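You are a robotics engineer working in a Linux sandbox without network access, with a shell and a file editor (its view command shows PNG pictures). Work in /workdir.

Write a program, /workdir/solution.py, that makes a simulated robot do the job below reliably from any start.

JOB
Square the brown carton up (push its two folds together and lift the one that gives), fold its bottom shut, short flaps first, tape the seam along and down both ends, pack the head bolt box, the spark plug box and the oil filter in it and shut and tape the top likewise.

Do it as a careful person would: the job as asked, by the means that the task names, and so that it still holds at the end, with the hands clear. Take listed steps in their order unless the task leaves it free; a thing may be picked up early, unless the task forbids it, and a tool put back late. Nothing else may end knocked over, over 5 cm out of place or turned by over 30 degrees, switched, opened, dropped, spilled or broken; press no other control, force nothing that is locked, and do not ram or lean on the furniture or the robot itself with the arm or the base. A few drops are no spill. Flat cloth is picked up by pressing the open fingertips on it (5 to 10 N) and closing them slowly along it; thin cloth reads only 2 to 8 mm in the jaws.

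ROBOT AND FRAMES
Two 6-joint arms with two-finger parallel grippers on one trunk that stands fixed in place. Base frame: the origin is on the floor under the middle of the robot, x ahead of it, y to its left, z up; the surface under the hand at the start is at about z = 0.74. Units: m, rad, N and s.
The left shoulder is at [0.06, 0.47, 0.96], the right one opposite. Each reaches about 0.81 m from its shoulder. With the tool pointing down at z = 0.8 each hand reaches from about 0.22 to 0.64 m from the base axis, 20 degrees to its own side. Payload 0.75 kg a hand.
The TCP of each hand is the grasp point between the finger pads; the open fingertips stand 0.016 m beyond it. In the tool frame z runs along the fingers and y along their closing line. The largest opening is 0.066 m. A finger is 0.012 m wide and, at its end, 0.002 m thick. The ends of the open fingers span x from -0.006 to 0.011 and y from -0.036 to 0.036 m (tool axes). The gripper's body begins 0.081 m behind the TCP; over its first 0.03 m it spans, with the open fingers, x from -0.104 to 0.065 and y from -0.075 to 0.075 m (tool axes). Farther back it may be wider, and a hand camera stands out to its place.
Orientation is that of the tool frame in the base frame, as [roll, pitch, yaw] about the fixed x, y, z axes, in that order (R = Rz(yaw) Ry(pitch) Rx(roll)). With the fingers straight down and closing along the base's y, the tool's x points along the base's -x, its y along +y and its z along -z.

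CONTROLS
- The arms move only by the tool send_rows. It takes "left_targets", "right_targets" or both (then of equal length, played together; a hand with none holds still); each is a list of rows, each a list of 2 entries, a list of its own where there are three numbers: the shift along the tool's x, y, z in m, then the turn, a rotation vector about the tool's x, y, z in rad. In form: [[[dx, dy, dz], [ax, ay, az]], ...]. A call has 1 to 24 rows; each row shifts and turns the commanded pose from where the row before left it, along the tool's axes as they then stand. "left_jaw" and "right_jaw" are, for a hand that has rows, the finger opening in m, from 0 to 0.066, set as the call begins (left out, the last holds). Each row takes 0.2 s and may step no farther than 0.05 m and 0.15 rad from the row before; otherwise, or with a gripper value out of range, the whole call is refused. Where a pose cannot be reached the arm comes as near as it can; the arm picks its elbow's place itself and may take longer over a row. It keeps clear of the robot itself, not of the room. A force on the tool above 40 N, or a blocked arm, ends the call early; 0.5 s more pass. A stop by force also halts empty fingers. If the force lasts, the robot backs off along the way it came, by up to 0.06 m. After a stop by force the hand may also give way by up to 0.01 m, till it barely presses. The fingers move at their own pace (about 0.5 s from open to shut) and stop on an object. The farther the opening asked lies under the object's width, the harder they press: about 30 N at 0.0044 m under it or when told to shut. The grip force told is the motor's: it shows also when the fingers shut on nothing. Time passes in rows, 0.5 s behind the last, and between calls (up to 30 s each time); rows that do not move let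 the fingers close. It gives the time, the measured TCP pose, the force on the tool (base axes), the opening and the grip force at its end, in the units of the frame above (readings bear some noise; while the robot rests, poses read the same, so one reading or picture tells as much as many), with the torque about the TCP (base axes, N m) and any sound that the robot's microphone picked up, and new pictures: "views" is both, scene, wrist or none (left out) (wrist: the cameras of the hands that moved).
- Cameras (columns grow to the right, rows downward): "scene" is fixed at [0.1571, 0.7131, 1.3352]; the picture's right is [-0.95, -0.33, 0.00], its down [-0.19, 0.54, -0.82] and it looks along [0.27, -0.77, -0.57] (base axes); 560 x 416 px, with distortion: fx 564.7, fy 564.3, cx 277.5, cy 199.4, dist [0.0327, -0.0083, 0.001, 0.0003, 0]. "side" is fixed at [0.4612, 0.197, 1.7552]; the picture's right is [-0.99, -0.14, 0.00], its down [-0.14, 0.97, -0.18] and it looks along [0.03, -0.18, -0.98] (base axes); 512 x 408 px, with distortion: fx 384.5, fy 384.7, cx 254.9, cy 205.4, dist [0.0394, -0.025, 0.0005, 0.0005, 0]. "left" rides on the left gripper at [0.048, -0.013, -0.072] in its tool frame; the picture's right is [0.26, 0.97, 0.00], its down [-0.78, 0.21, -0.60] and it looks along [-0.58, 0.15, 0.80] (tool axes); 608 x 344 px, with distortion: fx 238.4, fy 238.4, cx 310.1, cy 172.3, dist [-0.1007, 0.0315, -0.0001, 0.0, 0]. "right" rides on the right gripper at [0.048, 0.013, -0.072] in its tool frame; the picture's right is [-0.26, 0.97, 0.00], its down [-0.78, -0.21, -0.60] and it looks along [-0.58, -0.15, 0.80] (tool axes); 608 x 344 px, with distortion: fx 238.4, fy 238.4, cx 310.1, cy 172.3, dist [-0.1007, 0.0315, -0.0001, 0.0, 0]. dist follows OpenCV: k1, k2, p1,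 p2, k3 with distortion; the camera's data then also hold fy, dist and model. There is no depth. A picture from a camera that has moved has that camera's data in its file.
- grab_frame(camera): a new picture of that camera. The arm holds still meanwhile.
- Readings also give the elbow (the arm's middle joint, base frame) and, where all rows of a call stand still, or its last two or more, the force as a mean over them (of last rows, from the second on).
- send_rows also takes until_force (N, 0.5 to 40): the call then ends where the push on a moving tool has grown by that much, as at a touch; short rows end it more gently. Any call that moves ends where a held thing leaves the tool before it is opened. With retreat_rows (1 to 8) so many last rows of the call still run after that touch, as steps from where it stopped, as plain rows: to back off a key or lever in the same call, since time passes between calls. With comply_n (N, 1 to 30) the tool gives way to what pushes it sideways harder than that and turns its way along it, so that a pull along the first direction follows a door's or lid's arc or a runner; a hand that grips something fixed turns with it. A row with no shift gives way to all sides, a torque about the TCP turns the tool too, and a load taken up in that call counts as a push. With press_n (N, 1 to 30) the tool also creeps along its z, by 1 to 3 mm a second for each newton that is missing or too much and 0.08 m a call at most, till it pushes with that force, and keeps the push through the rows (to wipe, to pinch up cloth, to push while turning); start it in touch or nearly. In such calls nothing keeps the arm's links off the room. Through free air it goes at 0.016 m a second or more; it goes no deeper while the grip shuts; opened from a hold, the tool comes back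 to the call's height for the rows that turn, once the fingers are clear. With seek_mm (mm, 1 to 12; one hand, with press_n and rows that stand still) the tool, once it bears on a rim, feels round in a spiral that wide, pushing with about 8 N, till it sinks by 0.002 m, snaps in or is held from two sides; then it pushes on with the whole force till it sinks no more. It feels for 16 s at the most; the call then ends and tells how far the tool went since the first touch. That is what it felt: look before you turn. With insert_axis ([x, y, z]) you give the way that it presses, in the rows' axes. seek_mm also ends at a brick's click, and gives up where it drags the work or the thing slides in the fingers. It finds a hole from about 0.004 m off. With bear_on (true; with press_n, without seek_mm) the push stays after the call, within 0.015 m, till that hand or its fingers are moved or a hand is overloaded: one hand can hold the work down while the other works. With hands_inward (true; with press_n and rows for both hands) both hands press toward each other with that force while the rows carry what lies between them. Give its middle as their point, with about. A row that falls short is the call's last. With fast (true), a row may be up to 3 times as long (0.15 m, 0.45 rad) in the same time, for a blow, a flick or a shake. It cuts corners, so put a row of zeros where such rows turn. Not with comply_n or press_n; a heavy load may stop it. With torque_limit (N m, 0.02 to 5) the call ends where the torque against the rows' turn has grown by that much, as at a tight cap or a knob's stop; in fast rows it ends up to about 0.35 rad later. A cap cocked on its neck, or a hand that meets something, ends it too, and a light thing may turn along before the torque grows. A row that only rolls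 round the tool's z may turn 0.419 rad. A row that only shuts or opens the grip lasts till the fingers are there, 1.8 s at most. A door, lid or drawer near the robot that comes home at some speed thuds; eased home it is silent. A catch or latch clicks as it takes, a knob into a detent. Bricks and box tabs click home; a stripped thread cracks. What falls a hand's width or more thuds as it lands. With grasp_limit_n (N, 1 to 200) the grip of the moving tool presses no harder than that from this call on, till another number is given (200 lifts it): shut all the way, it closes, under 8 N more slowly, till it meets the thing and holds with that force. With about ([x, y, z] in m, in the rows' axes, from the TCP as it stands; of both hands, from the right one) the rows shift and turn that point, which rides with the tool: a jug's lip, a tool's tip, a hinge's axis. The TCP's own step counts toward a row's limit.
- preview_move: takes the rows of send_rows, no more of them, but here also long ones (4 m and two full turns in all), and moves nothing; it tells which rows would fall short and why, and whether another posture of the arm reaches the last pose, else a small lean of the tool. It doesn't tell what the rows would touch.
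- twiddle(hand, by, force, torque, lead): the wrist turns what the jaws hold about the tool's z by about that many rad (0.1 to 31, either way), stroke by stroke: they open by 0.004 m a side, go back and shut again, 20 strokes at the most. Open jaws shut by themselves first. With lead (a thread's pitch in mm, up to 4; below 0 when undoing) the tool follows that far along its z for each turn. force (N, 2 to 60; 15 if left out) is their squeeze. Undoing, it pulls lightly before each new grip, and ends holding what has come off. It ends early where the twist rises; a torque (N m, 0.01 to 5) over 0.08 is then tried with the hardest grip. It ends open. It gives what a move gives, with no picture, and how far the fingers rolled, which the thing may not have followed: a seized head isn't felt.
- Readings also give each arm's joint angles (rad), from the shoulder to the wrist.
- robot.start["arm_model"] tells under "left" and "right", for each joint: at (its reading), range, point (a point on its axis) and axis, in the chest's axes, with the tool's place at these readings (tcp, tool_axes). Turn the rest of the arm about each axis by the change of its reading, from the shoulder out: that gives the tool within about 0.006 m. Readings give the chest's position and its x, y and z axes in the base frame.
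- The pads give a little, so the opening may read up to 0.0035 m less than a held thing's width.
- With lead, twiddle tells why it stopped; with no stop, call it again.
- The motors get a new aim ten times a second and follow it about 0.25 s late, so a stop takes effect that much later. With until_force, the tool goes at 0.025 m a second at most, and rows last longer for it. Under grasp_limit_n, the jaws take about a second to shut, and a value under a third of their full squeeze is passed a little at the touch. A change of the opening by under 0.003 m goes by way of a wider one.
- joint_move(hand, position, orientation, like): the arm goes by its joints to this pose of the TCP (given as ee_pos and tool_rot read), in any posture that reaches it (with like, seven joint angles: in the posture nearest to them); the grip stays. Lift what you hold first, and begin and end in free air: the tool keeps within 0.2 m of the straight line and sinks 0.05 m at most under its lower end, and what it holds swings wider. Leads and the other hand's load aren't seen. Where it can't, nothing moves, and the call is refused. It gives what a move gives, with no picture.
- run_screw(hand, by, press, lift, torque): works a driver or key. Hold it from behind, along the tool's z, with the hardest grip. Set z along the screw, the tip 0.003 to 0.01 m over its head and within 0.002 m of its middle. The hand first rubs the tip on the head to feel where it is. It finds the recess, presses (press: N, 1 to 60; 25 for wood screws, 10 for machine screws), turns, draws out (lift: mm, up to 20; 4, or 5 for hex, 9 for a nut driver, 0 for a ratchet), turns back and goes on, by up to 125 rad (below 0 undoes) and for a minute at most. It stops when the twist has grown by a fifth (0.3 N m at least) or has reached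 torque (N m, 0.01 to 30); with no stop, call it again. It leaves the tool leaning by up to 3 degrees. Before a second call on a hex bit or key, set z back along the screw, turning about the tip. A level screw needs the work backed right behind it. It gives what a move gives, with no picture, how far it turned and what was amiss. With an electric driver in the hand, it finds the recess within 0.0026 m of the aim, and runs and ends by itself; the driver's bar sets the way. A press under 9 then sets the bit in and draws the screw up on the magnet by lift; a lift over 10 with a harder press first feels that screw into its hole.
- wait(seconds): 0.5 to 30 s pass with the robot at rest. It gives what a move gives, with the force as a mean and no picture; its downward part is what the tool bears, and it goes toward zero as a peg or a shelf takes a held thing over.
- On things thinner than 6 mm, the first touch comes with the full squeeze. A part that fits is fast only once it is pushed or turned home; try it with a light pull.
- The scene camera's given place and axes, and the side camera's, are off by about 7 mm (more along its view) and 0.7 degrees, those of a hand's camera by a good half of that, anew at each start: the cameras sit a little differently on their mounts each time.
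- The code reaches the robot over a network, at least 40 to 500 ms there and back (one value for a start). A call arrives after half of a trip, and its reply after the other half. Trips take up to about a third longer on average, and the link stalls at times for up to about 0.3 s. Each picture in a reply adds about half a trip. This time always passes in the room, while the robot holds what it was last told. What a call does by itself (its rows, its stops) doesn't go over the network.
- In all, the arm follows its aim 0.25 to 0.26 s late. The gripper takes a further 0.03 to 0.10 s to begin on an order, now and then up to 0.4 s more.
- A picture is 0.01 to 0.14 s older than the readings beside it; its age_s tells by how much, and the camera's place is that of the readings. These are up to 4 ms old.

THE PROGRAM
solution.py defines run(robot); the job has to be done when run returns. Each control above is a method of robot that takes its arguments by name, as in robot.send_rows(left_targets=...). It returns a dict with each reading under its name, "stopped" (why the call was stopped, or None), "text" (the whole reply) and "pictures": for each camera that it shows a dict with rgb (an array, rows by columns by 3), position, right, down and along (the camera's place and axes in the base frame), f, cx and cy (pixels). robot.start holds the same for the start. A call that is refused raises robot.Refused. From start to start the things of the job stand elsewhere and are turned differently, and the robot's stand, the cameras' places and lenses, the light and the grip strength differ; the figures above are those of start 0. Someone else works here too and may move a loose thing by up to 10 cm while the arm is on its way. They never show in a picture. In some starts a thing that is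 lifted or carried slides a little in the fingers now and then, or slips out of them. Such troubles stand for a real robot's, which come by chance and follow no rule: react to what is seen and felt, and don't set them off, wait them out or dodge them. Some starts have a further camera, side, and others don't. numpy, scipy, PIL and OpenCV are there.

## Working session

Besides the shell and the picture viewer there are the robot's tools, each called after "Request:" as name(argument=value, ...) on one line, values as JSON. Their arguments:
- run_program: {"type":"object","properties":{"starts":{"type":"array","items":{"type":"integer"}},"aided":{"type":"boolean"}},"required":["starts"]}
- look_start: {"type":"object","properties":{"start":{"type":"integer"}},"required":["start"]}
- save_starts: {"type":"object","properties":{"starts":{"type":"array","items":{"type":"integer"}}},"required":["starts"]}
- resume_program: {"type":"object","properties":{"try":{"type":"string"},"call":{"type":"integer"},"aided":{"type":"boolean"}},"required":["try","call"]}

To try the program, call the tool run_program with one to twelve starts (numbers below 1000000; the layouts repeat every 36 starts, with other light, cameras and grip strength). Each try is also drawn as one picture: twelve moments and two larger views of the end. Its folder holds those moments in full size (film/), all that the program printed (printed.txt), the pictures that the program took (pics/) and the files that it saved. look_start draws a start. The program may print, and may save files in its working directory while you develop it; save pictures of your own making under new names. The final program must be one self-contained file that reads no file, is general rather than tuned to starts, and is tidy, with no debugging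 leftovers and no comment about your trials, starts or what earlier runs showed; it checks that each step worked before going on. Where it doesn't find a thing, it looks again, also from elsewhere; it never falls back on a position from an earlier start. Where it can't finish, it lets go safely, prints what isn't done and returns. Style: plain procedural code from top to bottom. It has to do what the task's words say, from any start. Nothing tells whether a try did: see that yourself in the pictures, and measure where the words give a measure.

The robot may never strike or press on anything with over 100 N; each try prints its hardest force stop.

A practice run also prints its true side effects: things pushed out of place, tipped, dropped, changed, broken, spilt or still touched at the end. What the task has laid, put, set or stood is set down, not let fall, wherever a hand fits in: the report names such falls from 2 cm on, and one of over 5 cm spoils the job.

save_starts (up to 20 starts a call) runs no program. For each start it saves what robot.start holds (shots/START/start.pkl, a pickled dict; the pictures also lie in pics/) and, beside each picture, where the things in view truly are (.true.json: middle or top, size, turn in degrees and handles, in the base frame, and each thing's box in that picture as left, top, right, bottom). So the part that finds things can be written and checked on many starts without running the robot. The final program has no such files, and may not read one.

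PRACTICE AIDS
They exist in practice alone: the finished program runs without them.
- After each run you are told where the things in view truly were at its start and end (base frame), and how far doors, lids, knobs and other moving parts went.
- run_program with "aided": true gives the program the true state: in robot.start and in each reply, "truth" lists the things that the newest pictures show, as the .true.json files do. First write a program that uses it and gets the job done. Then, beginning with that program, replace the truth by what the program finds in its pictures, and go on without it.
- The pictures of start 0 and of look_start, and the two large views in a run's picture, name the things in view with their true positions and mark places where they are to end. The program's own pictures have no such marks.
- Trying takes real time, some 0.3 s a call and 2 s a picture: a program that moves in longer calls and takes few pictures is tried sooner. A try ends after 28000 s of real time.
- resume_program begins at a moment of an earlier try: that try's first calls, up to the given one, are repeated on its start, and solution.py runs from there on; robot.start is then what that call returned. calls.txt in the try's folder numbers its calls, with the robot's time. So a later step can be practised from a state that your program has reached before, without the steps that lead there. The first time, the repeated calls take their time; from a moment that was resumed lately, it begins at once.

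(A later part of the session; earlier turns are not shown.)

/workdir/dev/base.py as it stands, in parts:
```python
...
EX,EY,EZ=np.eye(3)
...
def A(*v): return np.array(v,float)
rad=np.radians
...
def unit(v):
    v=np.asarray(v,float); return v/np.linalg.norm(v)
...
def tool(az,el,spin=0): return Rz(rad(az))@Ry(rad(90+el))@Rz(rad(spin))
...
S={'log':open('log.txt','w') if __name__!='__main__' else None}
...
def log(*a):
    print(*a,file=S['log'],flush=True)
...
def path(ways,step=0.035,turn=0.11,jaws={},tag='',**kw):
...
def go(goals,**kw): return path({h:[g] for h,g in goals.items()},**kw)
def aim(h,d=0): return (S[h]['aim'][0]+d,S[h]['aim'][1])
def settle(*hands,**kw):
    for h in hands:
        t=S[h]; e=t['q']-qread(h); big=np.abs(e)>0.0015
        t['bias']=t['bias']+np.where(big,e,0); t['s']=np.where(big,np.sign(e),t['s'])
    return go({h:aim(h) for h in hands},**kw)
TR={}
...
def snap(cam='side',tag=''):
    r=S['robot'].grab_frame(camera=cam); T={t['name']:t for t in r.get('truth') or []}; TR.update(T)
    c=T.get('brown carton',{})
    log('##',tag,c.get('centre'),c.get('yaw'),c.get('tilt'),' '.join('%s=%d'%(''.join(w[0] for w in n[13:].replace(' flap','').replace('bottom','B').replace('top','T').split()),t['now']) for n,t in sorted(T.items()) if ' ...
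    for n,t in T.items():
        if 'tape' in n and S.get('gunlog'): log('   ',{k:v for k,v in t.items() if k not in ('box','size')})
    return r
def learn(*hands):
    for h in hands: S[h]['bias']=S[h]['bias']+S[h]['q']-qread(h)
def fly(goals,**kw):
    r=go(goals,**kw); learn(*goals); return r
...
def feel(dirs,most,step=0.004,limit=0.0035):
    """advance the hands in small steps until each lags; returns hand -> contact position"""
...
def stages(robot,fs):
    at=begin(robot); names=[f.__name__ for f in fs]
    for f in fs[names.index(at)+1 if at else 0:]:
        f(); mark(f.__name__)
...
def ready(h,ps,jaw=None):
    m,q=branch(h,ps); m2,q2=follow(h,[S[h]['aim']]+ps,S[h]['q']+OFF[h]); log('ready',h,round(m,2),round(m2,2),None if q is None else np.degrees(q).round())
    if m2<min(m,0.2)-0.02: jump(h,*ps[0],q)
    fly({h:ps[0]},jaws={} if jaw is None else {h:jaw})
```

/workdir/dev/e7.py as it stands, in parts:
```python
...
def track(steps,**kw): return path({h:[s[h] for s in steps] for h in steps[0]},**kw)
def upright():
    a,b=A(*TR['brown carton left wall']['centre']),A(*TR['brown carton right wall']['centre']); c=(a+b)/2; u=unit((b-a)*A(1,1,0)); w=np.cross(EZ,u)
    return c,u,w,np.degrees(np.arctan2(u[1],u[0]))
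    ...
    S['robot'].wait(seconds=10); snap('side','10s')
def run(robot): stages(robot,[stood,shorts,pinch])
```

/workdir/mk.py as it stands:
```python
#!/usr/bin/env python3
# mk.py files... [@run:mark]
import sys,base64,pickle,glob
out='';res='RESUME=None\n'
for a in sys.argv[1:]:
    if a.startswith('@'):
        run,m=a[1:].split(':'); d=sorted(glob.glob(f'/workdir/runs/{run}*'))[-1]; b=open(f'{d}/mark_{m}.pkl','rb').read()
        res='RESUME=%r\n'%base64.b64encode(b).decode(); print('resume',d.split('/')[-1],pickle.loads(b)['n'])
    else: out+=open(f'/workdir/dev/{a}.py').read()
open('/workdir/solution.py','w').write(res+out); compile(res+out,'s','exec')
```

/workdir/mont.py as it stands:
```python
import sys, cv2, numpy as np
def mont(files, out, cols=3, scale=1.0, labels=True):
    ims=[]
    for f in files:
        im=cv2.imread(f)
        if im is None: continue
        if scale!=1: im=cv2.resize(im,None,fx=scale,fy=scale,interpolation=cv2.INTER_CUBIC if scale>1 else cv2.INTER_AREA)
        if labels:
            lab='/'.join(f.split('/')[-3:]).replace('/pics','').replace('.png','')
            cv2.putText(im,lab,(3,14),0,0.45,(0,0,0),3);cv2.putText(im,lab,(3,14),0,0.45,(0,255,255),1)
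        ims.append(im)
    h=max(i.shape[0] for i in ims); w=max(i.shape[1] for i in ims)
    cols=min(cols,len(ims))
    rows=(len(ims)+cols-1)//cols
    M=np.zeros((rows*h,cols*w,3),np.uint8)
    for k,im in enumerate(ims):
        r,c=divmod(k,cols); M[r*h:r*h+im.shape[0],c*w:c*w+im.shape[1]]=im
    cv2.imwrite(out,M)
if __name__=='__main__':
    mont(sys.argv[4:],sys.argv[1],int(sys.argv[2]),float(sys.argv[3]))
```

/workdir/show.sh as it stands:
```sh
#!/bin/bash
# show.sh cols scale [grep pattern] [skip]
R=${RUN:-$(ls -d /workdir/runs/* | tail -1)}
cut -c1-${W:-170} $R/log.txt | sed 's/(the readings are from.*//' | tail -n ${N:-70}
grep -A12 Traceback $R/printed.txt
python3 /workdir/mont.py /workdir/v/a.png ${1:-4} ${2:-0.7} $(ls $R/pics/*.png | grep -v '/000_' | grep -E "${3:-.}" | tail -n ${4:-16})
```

```bash
cd /workdir && N=24 W=150 ./show.sh 4 0.6 . 8
```

```text
## down [0.347, -0.161, 0.866] -87.0 90 bB=0 bT=0 bw=92 fB=-1 fT=1 lB=50 lw=87 rB=110 rT=0 rw=87
 r t 108.7 at [ 0.429 -0.263  0.912] err [-1  2  1] rot [ 0.2 -0.2  0.1] F [4 2 7] gap 0.0502
## 0.05 [0.346, -0.169, 0.866] -86.0 90 bB=0 bT=0 bw=92 fB=-1 fT=1 lB=50 lw=87 rB=114 rT=0 rw=87
0.0502 0.8
 r t 111.1 at [ 0.43  -0.264  0.911] err [0 1 0] rot [ 0.1 -0.2  0.2] F [0 1 6] gap 0.0413
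## 0.04 [0.346, -0.173, 0.866] -86.0 90 bB=0 bT=0 bw=92 fB=-1 fT=1 lB=49 lw=87 rB=115 rT=0 rw=87
0.0413 2.9
 r t 113.5 at [ 0.429 -0.264  0.911] err [-1  1  0] rot [ 0.1 -0.1  0.2] F [1 0 7] gap 0.0313
## 0.03 [0.348, -0.167, 0.866] -87.0 90 bB=0 bT=0 bw=92 fB=-1 fT=1 lB=49 lw=87 rB=122 rT=0 rw=87
0.0313 3.9
 r t 115.8 at [ 0.43  -0.265  0.91 ] err [ 0  0 -1] rot [-0.  -0.1  0.1] F [-1 -1  6] gap 0.0189
## 0.02 [0.348, -0.162, 0.866] -87.0 90 bB=0 bT=0 bw=93 fB=-1 fT=1 lB=49 lw=86 rB=137 rT=0 rw=86
0.02 4.9
TEXT ['stopped in row 1 (right hand): the held thing left the tool; the commanded pose is now the measured one']
 r t 119.0 at [ 0.429 -0.266  0.911] err [-1  1  0] rot [ 0.1 -0.1  0.1] F [-4 -3  0] gap 0.013
## 0.012 [0.347, -0.159, 0.867] -87.0 90 bB=0 bT=0 bw=93 fB=-1 fT=1 lB=49 lw=86 rB=149 rT=0 rw=86
0.0132 4.7
## 10s [0.347, -0.159, 0.867] -87.0 90 bB=0 bT=0 bw=93 fB=-1 fT=1 lB=49 lw=86 rB=149 rT=0 rw=86
 r t 132.6 at [ 0.43  -0.265  0.909] err [ 0  0 -2] rot [-0.3  0.3 -0. ] F [-9 -6  0] gap 0.0659
## open [0.348, -0.16, 0.866] -87.0 90 bB=0 bT=0 bw=92 fB=-1 fT=0 lB=49 lw=87 rB=118 rT=0 rw=87
 r t 135.4 at [ 0.429 -0.264  0.997] err [ 0  1 -2] rot [-0.2  0.1  0. ] F [-2  0 -6] gap 0.0659
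## up [0.347, -0.161, 0.866] -88.0 90 bB=0 bT=0 bw=92 fB=-1 fT=0 lB=49 lT=0 lw=87 rB=97 rT=0 rw=87
## 10s [0.347, -0.161, 0.866] -88.0 90 bB=0 bT=0 bw=92 fB=-1 fT=0 lB=49 lT=0 lw=87 rB=97 rT=0 rw=87
MARK pinch 102
```

```bash
cd /workdir
python3 - <<'E'
s=open('/workdir/dev/e7.py').read()
i=s.index('def run(')
s=s[:i]+'''def pinch2():
    c,u,w,yaw=upright()
    R=tool(yaw+180,78,90); H=c-0.112*u+0.047*EZ; log(R.round(2))
    at=lambda du,dz: (H+du*u+dz*EZ-0.016*R[:,2],R)
    seq=[at(0.02,0.10),at(0.005,0.075),at(0.008,0.0),at(0.004,-0.016)]
    fly({'right':aim('right',0.03*EZ)})
    ready('right',seq,0.066); fly({'right':seq[1]}); path({'right':seq[2:]},step=0.008); snap('side','down')
    go({'right':aim('right')},jaws={'right':0.012}); snap('side','pinched')
    go({'right':aim('right')},jaws={'right':0.066}); snap('side','open')
    go({'right':at(0.02,0.10)},step=0.01); snap('side','up')
def longs():
    c,u,w,yaw=upright()
    def at(a,r=0.06,out=0.005):
        o={}
        for h,s,el,du in (('left',1,50,-0.05),('right',-1,40,0.0)):
            R=tool(yaw+(0 if s>0 else 180),el); n=s*w; t=rad(a)
            p=c+du*u-n*0.077+0.0505*EZ+r*(n*np.sin(t)+EZ*np.cos(t))+out*(-n*np.cos(t)+EZ*np.sin(t))
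            o[h]=(p-R@A(0.006,0,0.016),R)
        return o
    seq=[at(0,0.11,0.03),at(0,0.06,0.03)]+[at(a,0.06-0.01*a/90,0.006-0.004*a/90) for a in range(0,91,5)]
    fly({'right':aim('right',0.15*u+0.04*EZ)})
    for h in ('right','left'): ready(h,[(seq[0][h][0]+0.04*EZ,seq[0][h][1])]+[s[h] for s in seq],0)
    fly(seq[0]); fly(seq[1])
    for i in range(2,20,6): track(seq[i:i+7],step=0.015); snap('side',i)
    settle('left','right'); feel({'left':-EZ,'right':-EZ},0.012); snap('scene','settled')
    S['robot'].wait(seconds=20)
    track([at(a) for a in range(80,20,-10)],step=0.015); track([at(20,0.11,0.03)]); snap('side','back')
def run(robot): stages(robot,[stood,shorts,pinch,pinch2,longs])
'''
open('/workdir/dev/e7.py','w').write(s)
E
python3 mk.py base e7 @033:pinch
```

```text
resume 033_start24 102
```

Request:
resume_program(try="033_start24", call=102, aided=true)

```text
start 24: the program ran to its end; ended at 203 s after 31 calls; force stops 3, the hardest at 40 N; side effects: none; picture: runs/034_start24/film.png
truly, at the start (base frame, m): brown carton middle [0.418, -0.036, 0.742], turned -90.0 degrees; head bolt box middle [0.532, 0.33, 0.763], turned -78.0 degrees; brown carton inside top [0.373, -0.036, 0.818], turned -90.0 degrees; spark plug box middle [0.454, 0.313, 0.761], turned -78.0 degrees; oil filter middle [0.376, 0.297, 0.775], turned -78.0 degrees; order board middle [0.449, 0.312, 0.749], turned -78.0 degrees; brown carton left bottom flap middle [0.333, -0.001, 0.748], turned to 0.0 degrees (shut 90.0, open 0.0); brown carton front bottom flap middle [0.329, -0.036, 0.742], turned to 0.0 degrees (shut 90.0, open 0.0); brown carton left wall middle [0.418, -0.001, 0.748], turned to 2.0 degrees (shut 90.0, open 0.0);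 brown carton back bottom flap middle [0.329, -0.186, 0.751], turned to 0.0 degrees (shut 90.0, open 0.0); brown carton back wall middle [0.418, -0.186, 0.751], turned to 178.0 degrees (shut 90.0, open 0.0); brown carton left top flap middle [0.503, -0.001, 0.748], turned to 0.0 degrees (shut 90.0, open 0.0); brown carton front top flap middle [0.507, -0.036, 0.742], turned to 0.0 degrees (shut 90.0, open 0.0); brown carton back top flap middle [0.507, -0.186, 0.751], turned to 0.0 degrees (shut 90.0, open 0.0); red tape gun middle [0.448, -0.42, 0.769], turned 0.0 degrees
truly, at the end (base frame, m): brown carton middle [0.345, -0.16, 0.866], turned -105.0 degrees; head bolt box middle [0.532, 0.33, 0.763], turned -78.0 degrees; brown carton inside top [0.419, -0.18, 0.911], turned -105.0 degrees; spark plug box middle [0.454, 0.313, 0.761], turned -78.0 degrees; oil filter middle [0.376, 0.297, 0.775], turned -78.0 degrees; brown carton back bottom flap middle [0.493, -0.198, 0.955], turned to 1.2 degrees (shut 90.0, open 0.0); brown carton front bottom flap middle [0.346, -0.161, 0.955], turned to 1.4 degrees (shut 90.0, open 0.0); brown carton left bottom flap middle [0.439, -0.105, 0.928], turned to 67.2 degrees (shut 90.0, open 0.0); brown carton back wall middle [0.494, -0.198, 0.866], turned to 89.4 degrees (shut 90.0, open 0.0); brown carton right bottom flap middle [0.4, -0.251, 0.915], turned to 87.2 degrees (shut 90.0, open 0.0); brown carton left wall middle [0.448, -0.071, 0.866], turned to 90.6 degrees (shut 90.0, open 0.0); brown carton right wall middle [0.391, -0.288, 0.866], turned to 90.6 degrees (shut 90.0, open 0.0); brown carton back top flap middle [0.493, -0.198, 0.778], turned to 0.4 degrees (shut 90.0, open 0.0); brown carton front top flap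 middle [0.345, -0.161, 0.778], turned to 1.0 degrees (shut 90.0, open 0.0); brown carton left top flap middle [0.448, -0.071, 0.782], turned to 0.0 degrees (shut 90.0, open 0.0); leaflet middle [0.768, -0.101, 0.873], turned -90.0 degrees
truly, parts that move: brown carton left bottom flap turns from 90 (shut) to 0 (open) degrees: 0 at the start, 0 to 127.2 on the way, 67.2 at the end; brown carton front bottom flap turns from 90 (shut) to 0 (open) degrees: 0 at the start, -1.5 to 11.1 on the way, 1.4 at the end; brown carton left wall turns from 90 (shut) to 0 (open) degrees: 2 at the start, 2 to 91.8 on the way, 90.6 at the end; brown carton back bottom flap turns from 90 (shut) to 0 (open) degrees: 0 at the start, 0 to 4.6 on the way, 1.2 at the end; brown carton back wall turns from 90 (shut) to 0 (open) degrees: 178 at the start, 88.2 to 178 on the way, 89.4 at the end; brown carton left top flap turns from 90 (shut) to 0 (open) degrees: 0 at the start, 0 to 0 on the way, 0 at the end; brown carton front top flap turns from 90 (shut) to 0 (open) degrees: 0 at the start, 0 to 1.9 on the way, 1 at the end; brown carton back top flap turns from 90 (shut) to 0 (open) degrees: 0 at the start, -0.4 to 1.6 on the way, 0.4 at the end
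```

```bash
cd /workdir && N=50 W=150 ./show.sh 4 0.6 . 4
```

```text
 [-0.04  0.98  0.21]
 [-0.    0.21 -0.98]]
 r t 147.4 at [ 0.43  -0.264  1.026] err [ 0  1 -3] rot [-0.2  0.3 -0. ] F [-1 -1 -6] gap 0.0659
ready right 0.42 0.42 [45. 32. 50.  9. 90. 43.]
 r t 149.2 at [ 0.42  -0.075  1.024] err [ 0 -3 -5] rot [-0.7  0.1 -0.2] F [-12 -13  -6] gap 0.0659
 r t 150.1 at [ 0.419 -0.059  1.001] err [ 0 -1 -3] rot [-0.8  0.5  0. ] F [ -9 -10  -2] gap 0.0659
 r t 153.3 at [ 0.424 -0.053  0.922] err [4 3 9] rot [ 1.  -0.7 -0.2] F [2 0 7] gap 0.0659
## down [0.347, -0.158, 0.867] -88.0 90 bB=0 bT=0 bw=92 fB=-1 fT=0 lB=112 lT=0 lw=87 rB=88 rT=0 rw=87
 r t 154.8 at [ 0.422 -0.05   0.92 ] err [3 7 7] rot [ 1.6 -0.7  0. ] F [ 7  6 13] gap 0.0154
## pinched [0.348, -0.156, 0.867] -86.0 90 bB=0 bT=1 bw=92 fB=-1 fT=0 lB=127 lT=0 lw=87 rB=87 rT=0 rw=87
 r t 156.3 at [ 0.421 -0.051  0.918] err [2 6 6] rot [ 1.2 -0.6 -0. ] F [-2 -3  5] gap 0.0659
## open [0.348, -0.16, 0.866] -87.0 90 bB=0 bT=1 bw=92 fB=-1 fT=0 lB=117 lT=0 lw=87 rB=87 rT=0 rw=87
 r t 159.5 at [ 0.421 -0.07   1.036] err [1 2 7] rot [ 1.  -0.9  0.2] F [-13 -11  -8] gap 0.0659
## up [0.349, -0.161, 0.866] -87.0 90 bB=0 bT=1 bw=92 fB=-1 fT=0 lB=67 lT=0 lw=87 rB=87 rT=0 rw=87
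MARK pinch2 113
 r t 161.4 at [ 0.429 -0.219  1.077] err [1 3 8] rot [ 1.4 -1.1  0.2] F [11  7  4] gap 0.0659
ready right 0.5 0.5 [ 18.  31.  54.  48.  82. -77.]
 r t 165.4 at [ 0.535 -0.163  1.076] err [ 2 -2 -5] rot [-0.5  0.7 -0.2] F [-15  -4  -5] gap 0.0
ready left 0.29 0.22 [ 61.  35.  42.  18.  66. -27.]
 l t 167.4 at [ 0.316 -0.113  1.068] err [  1  -3 -15] rot [ 1.2  1.1 -0.4] F [-10  18  -8] gap 0.0
 l t 168.5 at [ 0.314 -0.108  1.045] err [-1  2  3] rot [-0.1  0.   0.1] F [ 10 -18   4] gap 0.0
 r t 168.5 at [ 0.536 -0.163  1.036] err [ 3 -2 -5] rot [-0.2  0.1  0. ] F [9 3 5] gap 0.0
 l t 169.7 at [ 0.315 -0.111  0.993] err [-1  0  1] rot [ 0.  -0.1 -0. ] F [ 2 -2  4] gap 0.0
 r t 169.7 at [ 0.532 -0.162  0.996] err [-1  0  5] rot [ 0.2  0.1 -0.3] F [4 1 4] gap 0.0
 l t 172.0 at [ 0.347 -0.116  0.991] err [-23  -9   7] rot [-0.5  1.4 -1.5] F [-23  24   2] gap 0.0
 r t 172.0 at [ 0.493 -0.178  0.997] err [ 15 -13  15] rot [ 0.4 -3.5 -2. ] F [28 -2  6] gap 0.0
## 2 [0.337, -0.163, 0.866] -98.0 90 bB=3 bT=0 bw=88 fB=11 fT=1 lB=67 lT=0 lw=91 rB=87 rT=0 rw=91
TEXT ['stopped in row 6 (left hand): the force on the tool passed its limit at 40 N 
 l t 173.9 at [ 0.346 -0.122  0.991] err [-44 -16  29] rot [-1.3  2.  -2.4] F [-2  0  1] gap 0.0
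 r t 173.9 at [ 0.493 -0.19   0.998] err [ 35 -24  37] rot [ 1.  -5.5 -4. ] F [-7 -4 -2] gap 0.0
## 8 [0.337, -0.166, 0.866] -101.0 90 bB=2 bT=0 bw=88 fB=8 fT=0 lB=67 lT=0 lw=91 rB=87 rT=0 rw=91
TEXT ['stopped in row 5 (right hand): the force on the tool passed its limit at 40 N 
 l t 175.7 at [ 0.347 -0.124  0.988] err [-48 -19  54] rot [-2.1  1.7 -2.6] F [  7 -14   6] gap 0.0
 r t 175.7 at [ 0.496 -0.192  0.998] err [ 43 -25  65] rot [ 2.4 -4.8 -5.7] F [-5 -4  0] gap 0.0
## 14 [0.339, -0.168, 0.866] -102.0 90 bB=3 bT=1 bw=88 fB=9 fT=0 lB=67 lT=0 lw=91 rB=87 rT=0 rw=91
 l t 176.8 at [ 0.347 -0.124  0.988] err [0 0 0] rot [0. 0. 0.] F [  7 -14   6] gap 0.0
 r t 176.8 at [ 0.496 -0.192  0.998] err [0 0 0] rot [-0.1 -0.   0.1] F [-5 -4 -2] gap 0.0
feel l t 177.7 at [ 0.346 -0.125  0.981] err [-1  0 -4] rot [0.3 0.1 0.2] F [ 2 -5  3] gap 0.0
feel r t 177.7 at [ 0.496 -0.19   0.996] err [0 1 2] rot [ 0.5 -0.3  0.2] F [ 4 -2  9] gap 0.0
feel l t 178.6 at [ 0.345 -0.124  0.979] err [-2  0 -2] rot [ 0.3  0.1 -0.1] F [ 1 -5  8] gap 0.0
feel r t 178.6 at [ 0.497 -0.19   0.995] err [1 2 5] rot [ 0.7 -0.4  0.1] F [ 5 -2 10] gap 0.0
feel l t 179.4 at [ 0.344 -0.125  0.976] err [-3  0  0] rot [ 0.2  0.  -0.2] F [ 0 -4  8] gap 0.0
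## settled [0.339, -0.167, 0.866] -102.0 90 bB=4 bT=1 bw=89 fB=9 fT=0 lB=67 lT=0 lw=91 rB=87 rw=91
TEXT ['stopped in row 4 (left hand): the force on the tool passed its limit at 40 N 
 l t 201.7 at [ 0.343 -0.127  0.971] err [-28 -20 -16] rot [-1.5  2.1 -3.9] F [  6 -13   5] gap 0.0
 r t 201.7 at [ 0.497 -0.194  0.995] err [ 20 -29   9] rot [ 3.4 -6.5 -7. ] F [-5 -2  0] gap 0.0
 l t 203.0 at [ 0.357 -0.106  1.045] err [ 2  2 -1] rot [ 0.3 -0.1  0.2] F [-1  1 -5] gap 0.0
 r t 203.0 at [ 0.493 -0.162  1.038] err [ 0  2 -7] rot [-0.2  0.7  0.3] F [-13  -5  -3] gap 0.0
## back [0.345, -0.16, 0.866] -105.0 90 bB=1 bT=0 bw=89 fB=1 fT=1 lB=67 lT=0 lw=90 rB=87 rw=90
MARK longs 133
```

```bash
cd /workdir
cat > dev/e8.py <<'E'
def stood(): pass
def track(steps,**kw): return path({h:[s[h] for s in steps] for h in steps[0]},**kw)
def upright():
    a,b=A(*TR['brown carton left wall']['centre']),A(*TR['brown carton right wall']['centre']); c=(a+b)/2; u=unit((b-a)*A(1,1,0)); w=np.cross(EZ,u)
    return c,u,w,np.degrees(np.arctan2(u[1],u[0]))
def pad(p,R,n,s=0,gap=0):
    """TCP pose that puts fingertip s (0: both, shut) on the surface through p with outward normal n"""
    lift=0.006*abs(n@R[:,0])+0.002*(max(0,-s*n@R[:,1]) if s else abs(n@R[:,1]))
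    return p+n*lift-R@A(0,s*gap/2,0.016),R
def flap(hinge,inward,a,r,out=0):
    t=rad(a); n=EZ*np.sin(t)-inward*np.cos(t)
    return hinge+r*(inward*np.sin(t)+EZ*np.cos(t))+(0.002+out)*n,n
def rolled():
    c,u,w,yaw=upright(); G=0.05
    def at(a,sig=-27,out=0,up=0):
        p,n=flap(c-0.112*u+0.012*w+0.047*EZ,u,a,0.06-0.015*a/95+up,out); q,m=flap(c+0.112*u-0.042*w+0.047*EZ,-u,a,0.055-0.018*a/95+up,out)
        return {'left':pad(p,tool(yaw,40),n),'right':pad(q,tool(yaw+180,27,sig),m,1,G)}
    log(at(0)['right'][1].round(2))
    seq=[at(0,out=0.04,up=0.04),at(0,out=0.02)]+[at(a) for a in range(0,96,5)]; roll=[at(95,-s) for s in range(33,106,6)]
    for h,g in (('left',0),('right',G)): ready(h,[s[h] for s in seq+roll],g)
    fly(seq[1]); snap('side','near'); track(seq[2:],step=0.015); settle('left','right'); snap('side','shorts')
    track(roll[:6],step=0.015); snap('side','half'); track(roll[6:],step=0.015); snap('side','rolled'); snap('scene'); snap('right')
def shut():
    c,u,w,yaw=upright(); RL=tool(yaw,45); RR=tool(yaw+180,45)
    F=lambda a,r=0.055,out=0: (lambda p,n: pad(p,RL,n))(*flap(c-0.06*u-0.077*w+0.0505*EZ,w,a,r,out))
    B=lambda a,r=0.06,out=0: (lambda p,n: pad(p,RR,n))(*flap(c+0.03*u+0.077*w+0.0505*EZ,-w,a,r,out))
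    p,R=aim('left'); path({'left':[(p-0.08*R[:,2],R),F(50,out=0.04),F(50,out=0.01)]}); learn('left'); go({'left':F(53)},step=0.005); snap('side','taken')
    p,R=aim('right'); go({'right':(p-0.09*R[:,2],R)},step=0.015); snap('side','out')
    path({'left':[F(a,0.055-0.01*(a-55)/40) for a in range(55,96,5)]},step=0.015); snap('side','front')
    seq=[B(0,0.12,0.03),B(0,0.06,0.025)]+[B(a,0.06-0.012*a/95) for a in range(0,96,5)]
    fly({'right':aim('right',0.07*EZ)}); ready('right',seq,0); fly({'right':seq[1]}); path({'right':seq[2:]},step=0.015); snap('side','both'); snap('scene')
    S['robot'].wait(seconds=20)
    go({'left':aim('left',0.08*EZ),'right':aim('right',0.08*EZ)},step=0.015); snap('side','free')
def run(robot): stages(robot,[stood,rolled,shut])
E
python3 mk.py base e8 @027:stood
```

```text
resume 027_start24 59
```

Request:
resume_program(try="027_start24", call=59, aided=true)

```text
start 24: the program ran to its end; ended at 140 s after 29 calls; force stops 0; side effects: none; picture: runs/035_start24/film.png
truly, at the start (base frame, m): brown carton middle [0.418, -0.036, 0.742], turned -90.0 degrees; head bolt box middle [0.532, 0.33, 0.763], turned -78.0 degrees; brown carton inside top [0.373, -0.036, 0.818], turned -90.0 degrees; spark plug box middle [0.454, 0.313, 0.761], turned -78.0 degrees; oil filter middle [0.376, 0.297, 0.775], turned -78.0 degrees; order board middle [0.449, 0.312, 0.749], turned -78.0 degrees; brown carton left bottom flap middle [0.333, -0.001, 0.748], turned to 0.0 degrees (shut 90.0, open 0.0); brown carton front bottom flap middle [0.329, -0.036, 0.742], turned to 0.0 degrees (shut 90.0, open 0.0); brown carton left wall middle [0.418, -0.001, 0.748], turned to 2.0 degrees (shut 90.0, open 0.0); brown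 carton back bottom flap middle [0.329, -0.186, 0.751], turned to 0.0 degrees (shut 90.0, open 0.0); brown carton back wall middle [0.418, -0.186, 0.751], turned to 178.0 degrees (shut 90.0, open 0.0); brown carton left top flap middle [0.503, -0.001, 0.748], turned to 0.0 degrees (shut 90.0, open 0.0); brown carton front top flap middle [0.507, -0.036, 0.742], turned to 0.0 degrees (shut 90.0, open 0.0); brown carton back top flap middle [0.507, -0.186, 0.751], turned to 0.0 degrees (shut 90.0, open 0.0); red tape gun middle [0.448, -0.42, 0.769], turned 0.0 degrees
truly, at the end (base frame, m): brown carton middle [0.308, -0.138, 0.866], turned -113.0 degrees; head bolt box middle [0.532, 0.33, 0.763], turned -78.0 degrees; brown carton inside top [0.379, -0.167, 0.911], turned -113.0 degrees; spark plug box middle [0.454, 0.313, 0.761], turned -78.0 degrees; oil filter middle [0.376, 0.297, 0.775], turned -78.0 degrees; brown carton back bottom flap middle [0.45, -0.195, 0.955], turned to 1.5 degrees (shut 90.0, open 0.0); brown carton left bottom flap middle [0.41, -0.095, 0.931], turned to 62.5 degrees (shut 90.0, open 0.0); brown carton front bottom flap middle [0.309, -0.138, 0.955], turned to 0.9 degrees (shut 90.0, open 0.0); brown carton left wall middle [0.423, -0.064, 0.866], turned to 90.6 degrees (shut 90.0, open 0.0); brown carton right bottom flap middle [0.347, -0.243, 0.938], turned to 50.1 degrees (shut 90.0, open 0.0); brown carton back wall middle [0.451, -0.195, 0.866], turned to 89.4 degrees (shut 90.0, open 0.0); brown carton right wall middle [0.336, -0.27, 0.866], turned to 90.6 degrees (shut 90.0, open 0.0); brown carton left top flap middle [0.423, -0.064, 0.782], turned to -0.0 degrees (shut 90.0, open 0.0); brown carton back top flap middle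 [0.452, -0.196, 0.778], turned to -1.5 degrees (shut 90.0, open 0.0); brown carton front top flap middle [0.309, -0.138, 0.778], turned to 1.5 degrees (shut 90.0, open 0.0); brown carton right top flap middle [0.336, -0.27, 0.782], turned to 0.2 degrees (shut 90.0, open 0.0)
truly, parts that move: brown carton left bottom flap turns from 90 (shut) to 0 (open) degrees: 0 at the start, 0 to 107.2 on the way, 62.5 at the end; brown carton front bottom flap turns from 90 (shut) to 0 (open) degrees: 0 at the start, -4.2 to 0.9 on the way, 0.9 at the end; brown carton left wall turns from 90 (shut) to 0 (open) degrees: 2 at the start, 2 to 92.5 on the way, 90.6 at the end; brown carton back bottom flap turns from 90 (shut) to 0 (open) degrees: 0 at the start, 0 to 7.1 on the way, 1.5 at the end; brown carton back wall turns from 90 (shut) to 0 (open) degrees: 178 at the start, 87.5 to 178 on the way, 89.4 at the end; brown carton left top flap turns from 90 (shut) to 0 (open) degrees: 0 at the start, 0 to 0 on the way, -0 at the end; brown carton front top flap turns from 90 (shut) to 0 (open) degrees: 0 at the start, -0.8 to 8 on the way, 1.5 at the end; brown carton back top flap turns from 90 (shut) to 0 (open) degrees: 0 at the start, -1.5 to 1.6 on the way, -1.5 at the end
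```

```bash
cd /workdir && N=50 W=150 ./show.sh 4 0.6 . 12
```

```text
[[ 0.46 -0.89 -0.01]
 [-0.4  -0.22  0.89]
 [-0.79 -0.4  -0.45]]
ready left 0.43 0.32 [ 39.  26.  73.  47.  54. -70.]
 l t 81.3 at [0.437 0.016 1.025] err [-2  0  1] rot [-0.2  0.3 -0.2] F [ 0  1 -5] gap 0.0
ready right 0.39 0.24 [  -5.    6.  112. -117.  -82.   36.]
 r t 84.4 at [ 0.41  -0.322  1.025] err [-2 -1 -1] rot [-0.  -0.1 -0.1] F [10  0 -2] gap 0.05
 l t 85.9 at [ 0.439 -0.004  0.98 ] err [ 0  0 -3] rot [ 0.4  0.1 -0.1] F [-4  5  1] gap 0.0
 r t 85.9 at [ 0.413 -0.3    0.983] err [ 1  1 -2] rot [-0.2  0.3  0.2] F [2 0 5] gap 0.05
## near [0.353, -0.155, 0.866] -90.0 90 bB=0 bT=0 bw=89 fB=0 lB=0 lT=0 lw=90 rB=0 rT=0 rw=90
 l t 91.0 at [ 0.441 -0.078  0.933] err [ 1 -2  6] rot [-0.7 -0.1 -0. ] F [ 2 -1  7] gap 0.0
 r t 91.0 at [ 0.413 -0.237  0.942] err [2 1 7] rot [ 0.8 -0.2 -0.4] F [2 1 9] gap 0.0497
 l t 91.8 at [ 0.44  -0.076  0.926] err [0 0 0] rot [-0.  -0.2  0.1] F [ 4 -4  6] gap 0.0
 r t 91.8 at [ 0.411 -0.239  0.936] err [0 0 1] rot [ 0.5 -0.1 -0.2] F [3 3 9] gap 0.0494
## shorts [0.354, -0.151, 0.866] -91.0 90 bB=0 bT=0 bw=91 fB=0 fT=1 lB=104 lT=0 lw=88 rB=93 rT=0 rw=88
 l t 93.9 at [ 0.44  -0.076  0.925] err [-1  0 -1] rot [ 0.1 -0.2  0.2] F [ 3 -3  6] gap 0.0
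 r t 93.9 at [ 0.4   -0.235  0.945] err [0 0 2] rot [ 0.1 -0.7  0.2] F [9 0 2] gap 0.0497
## half [0.357, -0.15, 0.866] -91.0 90 bB=0 bT=1 bw=92 fB=0 fT=0 lB=105 lT=0 lw=87 rB=91 rT=0 rw=87
 l t 96.1 at [ 0.44  -0.075  0.924] err [-1  1 -2] rot [ 0.2 -0.1  0.1] F [ 1 -2  5] gap 0.0
 r t 96.1 at [ 0.382 -0.234  0.945] err [0 0 2] rot [-0.  -0.3 -0.2] F [9 0 2] gap 0.0497
## rolled [0.358, -0.15, 0.866] -90.0 90 bB=0 bT=1 bw=92 fB=-4 fT=0 lB=107 lT=0 lw=87 rB=88 rT=0 rw=87
##  [0.358, -0.15, 0.866] -90.0 90 bB=0 bT=1 bw=92 fB=-4 fT=0 lB=107 lT=0 lw=87 rB=88 rT=0 rw=87
##  [0.358, -0.15, 0.866] -90.0 90 bB=0 bT=1 bw=92 fB=-4 fT=0 lB=107 lT=0 lw=87 rB=88 rT=0 rw=87
MARK rolled 72
 l t 99.1 at [ 0.391 -0.08   0.968] err [ 1  1 -8] rot [ 0.5  0.3 -0. ] F [-10  12  -2] gap 0.0
 l t 100.5 at [ 0.398 -0.083  0.966] err [-1 -1  0] rot [ 0.  -0.2  0.2] F [-11  13  -1] gap 0.0
## taken [0.357, -0.149, 0.866] -90.0 90 bB=0 bT=1 bw=91 fB=-4 fT=0 lB=62 lT=0 lw=88 rB=87 rT=0 rw=88
 r t 102.6 at [ 0.381 -0.315  0.982] err [-2 -1 -3] rot [-0.4 -0.3  0.4] F [-1  1 -6] gap 0.05
## out [0.363, -0.157, 0.866] -95.0 90 bB=0 bT=1 bw=92 fB=-1 fT=0 lB=62 lT=0 lw=87 rB=50 rT=0 rw=87
 l t 105.5 at [ 0.403 -0.083  0.936] err [-1 -1  5] rot [-0.2 -0.1  0.3] F [ 1 -1  6] gap 0.0
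## front [0.363, -0.155, 0.866] -95.0 90 bB=0 bT=1 bw=92 fB=-1 fT=0 lB=93 lT=0 lw=87 rB=50 rT=0 rw=87
 r t 106.7 at [ 0.381 -0.317  1.051] err [-2 -3 -3] rot [-0.9 -0.3  0.3] F [-1  2 -5] gap 0.05
ready right 0.6 0.37 [ 15.  30.  60.  44.  79. -79.]
 r t 110.8 at [ 0.545 -0.193  1.04 ] err [ 0  2 -8] rot [-0.2  1.1  0. ] F [-14  -5  -5] gap 0.0
 r t 112.1 at [ 0.539 -0.194  0.983] err [-1  1 -5] rot [ 0.1  0.5 -0.2] F [7 2 4] gap 0.0
 r t 116.9 at [ 0.473 -0.197  0.951] err [10 -2 21] rot [ 1.3 -1.1 -1.2] F [ 7 -6 22] gap 0.0
## both [0.319, -0.146, 0.866] -111.0 90 bB=7 bT=-1 bw=87 fB=0 fT=8 lB=99 lT=0 lw=92 rB=50 rT=0 rw=92
##  [0.319, -0.146, 0.866] -111.0 90 bB=7 bT=-1 bw=87 fB=0 fT=8 lB=99 lT=0 lw=92 rB=50 rT=0 rw=92
 l t 139.9 at [ 0.4   -0.082  1.012] err [-4 -1  2] rot [-0.  -0.2 -0.2] F [-2  2 -6] gap 0.0
 r t 139.9 at [ 0.465 -0.195  1.019] err [2 0 9] rot [ 0.1 -0.9  0.3] F [ 0  0 -6] gap 0.0
## free [0.308, -0.138, 0.866] -113.0 90 bB=1 bT=-1 bw=89 fB=0 fT=1 lB=62 lT=0 lw=90 rB=50 rT=0 rw=90
MARK shut 88
```

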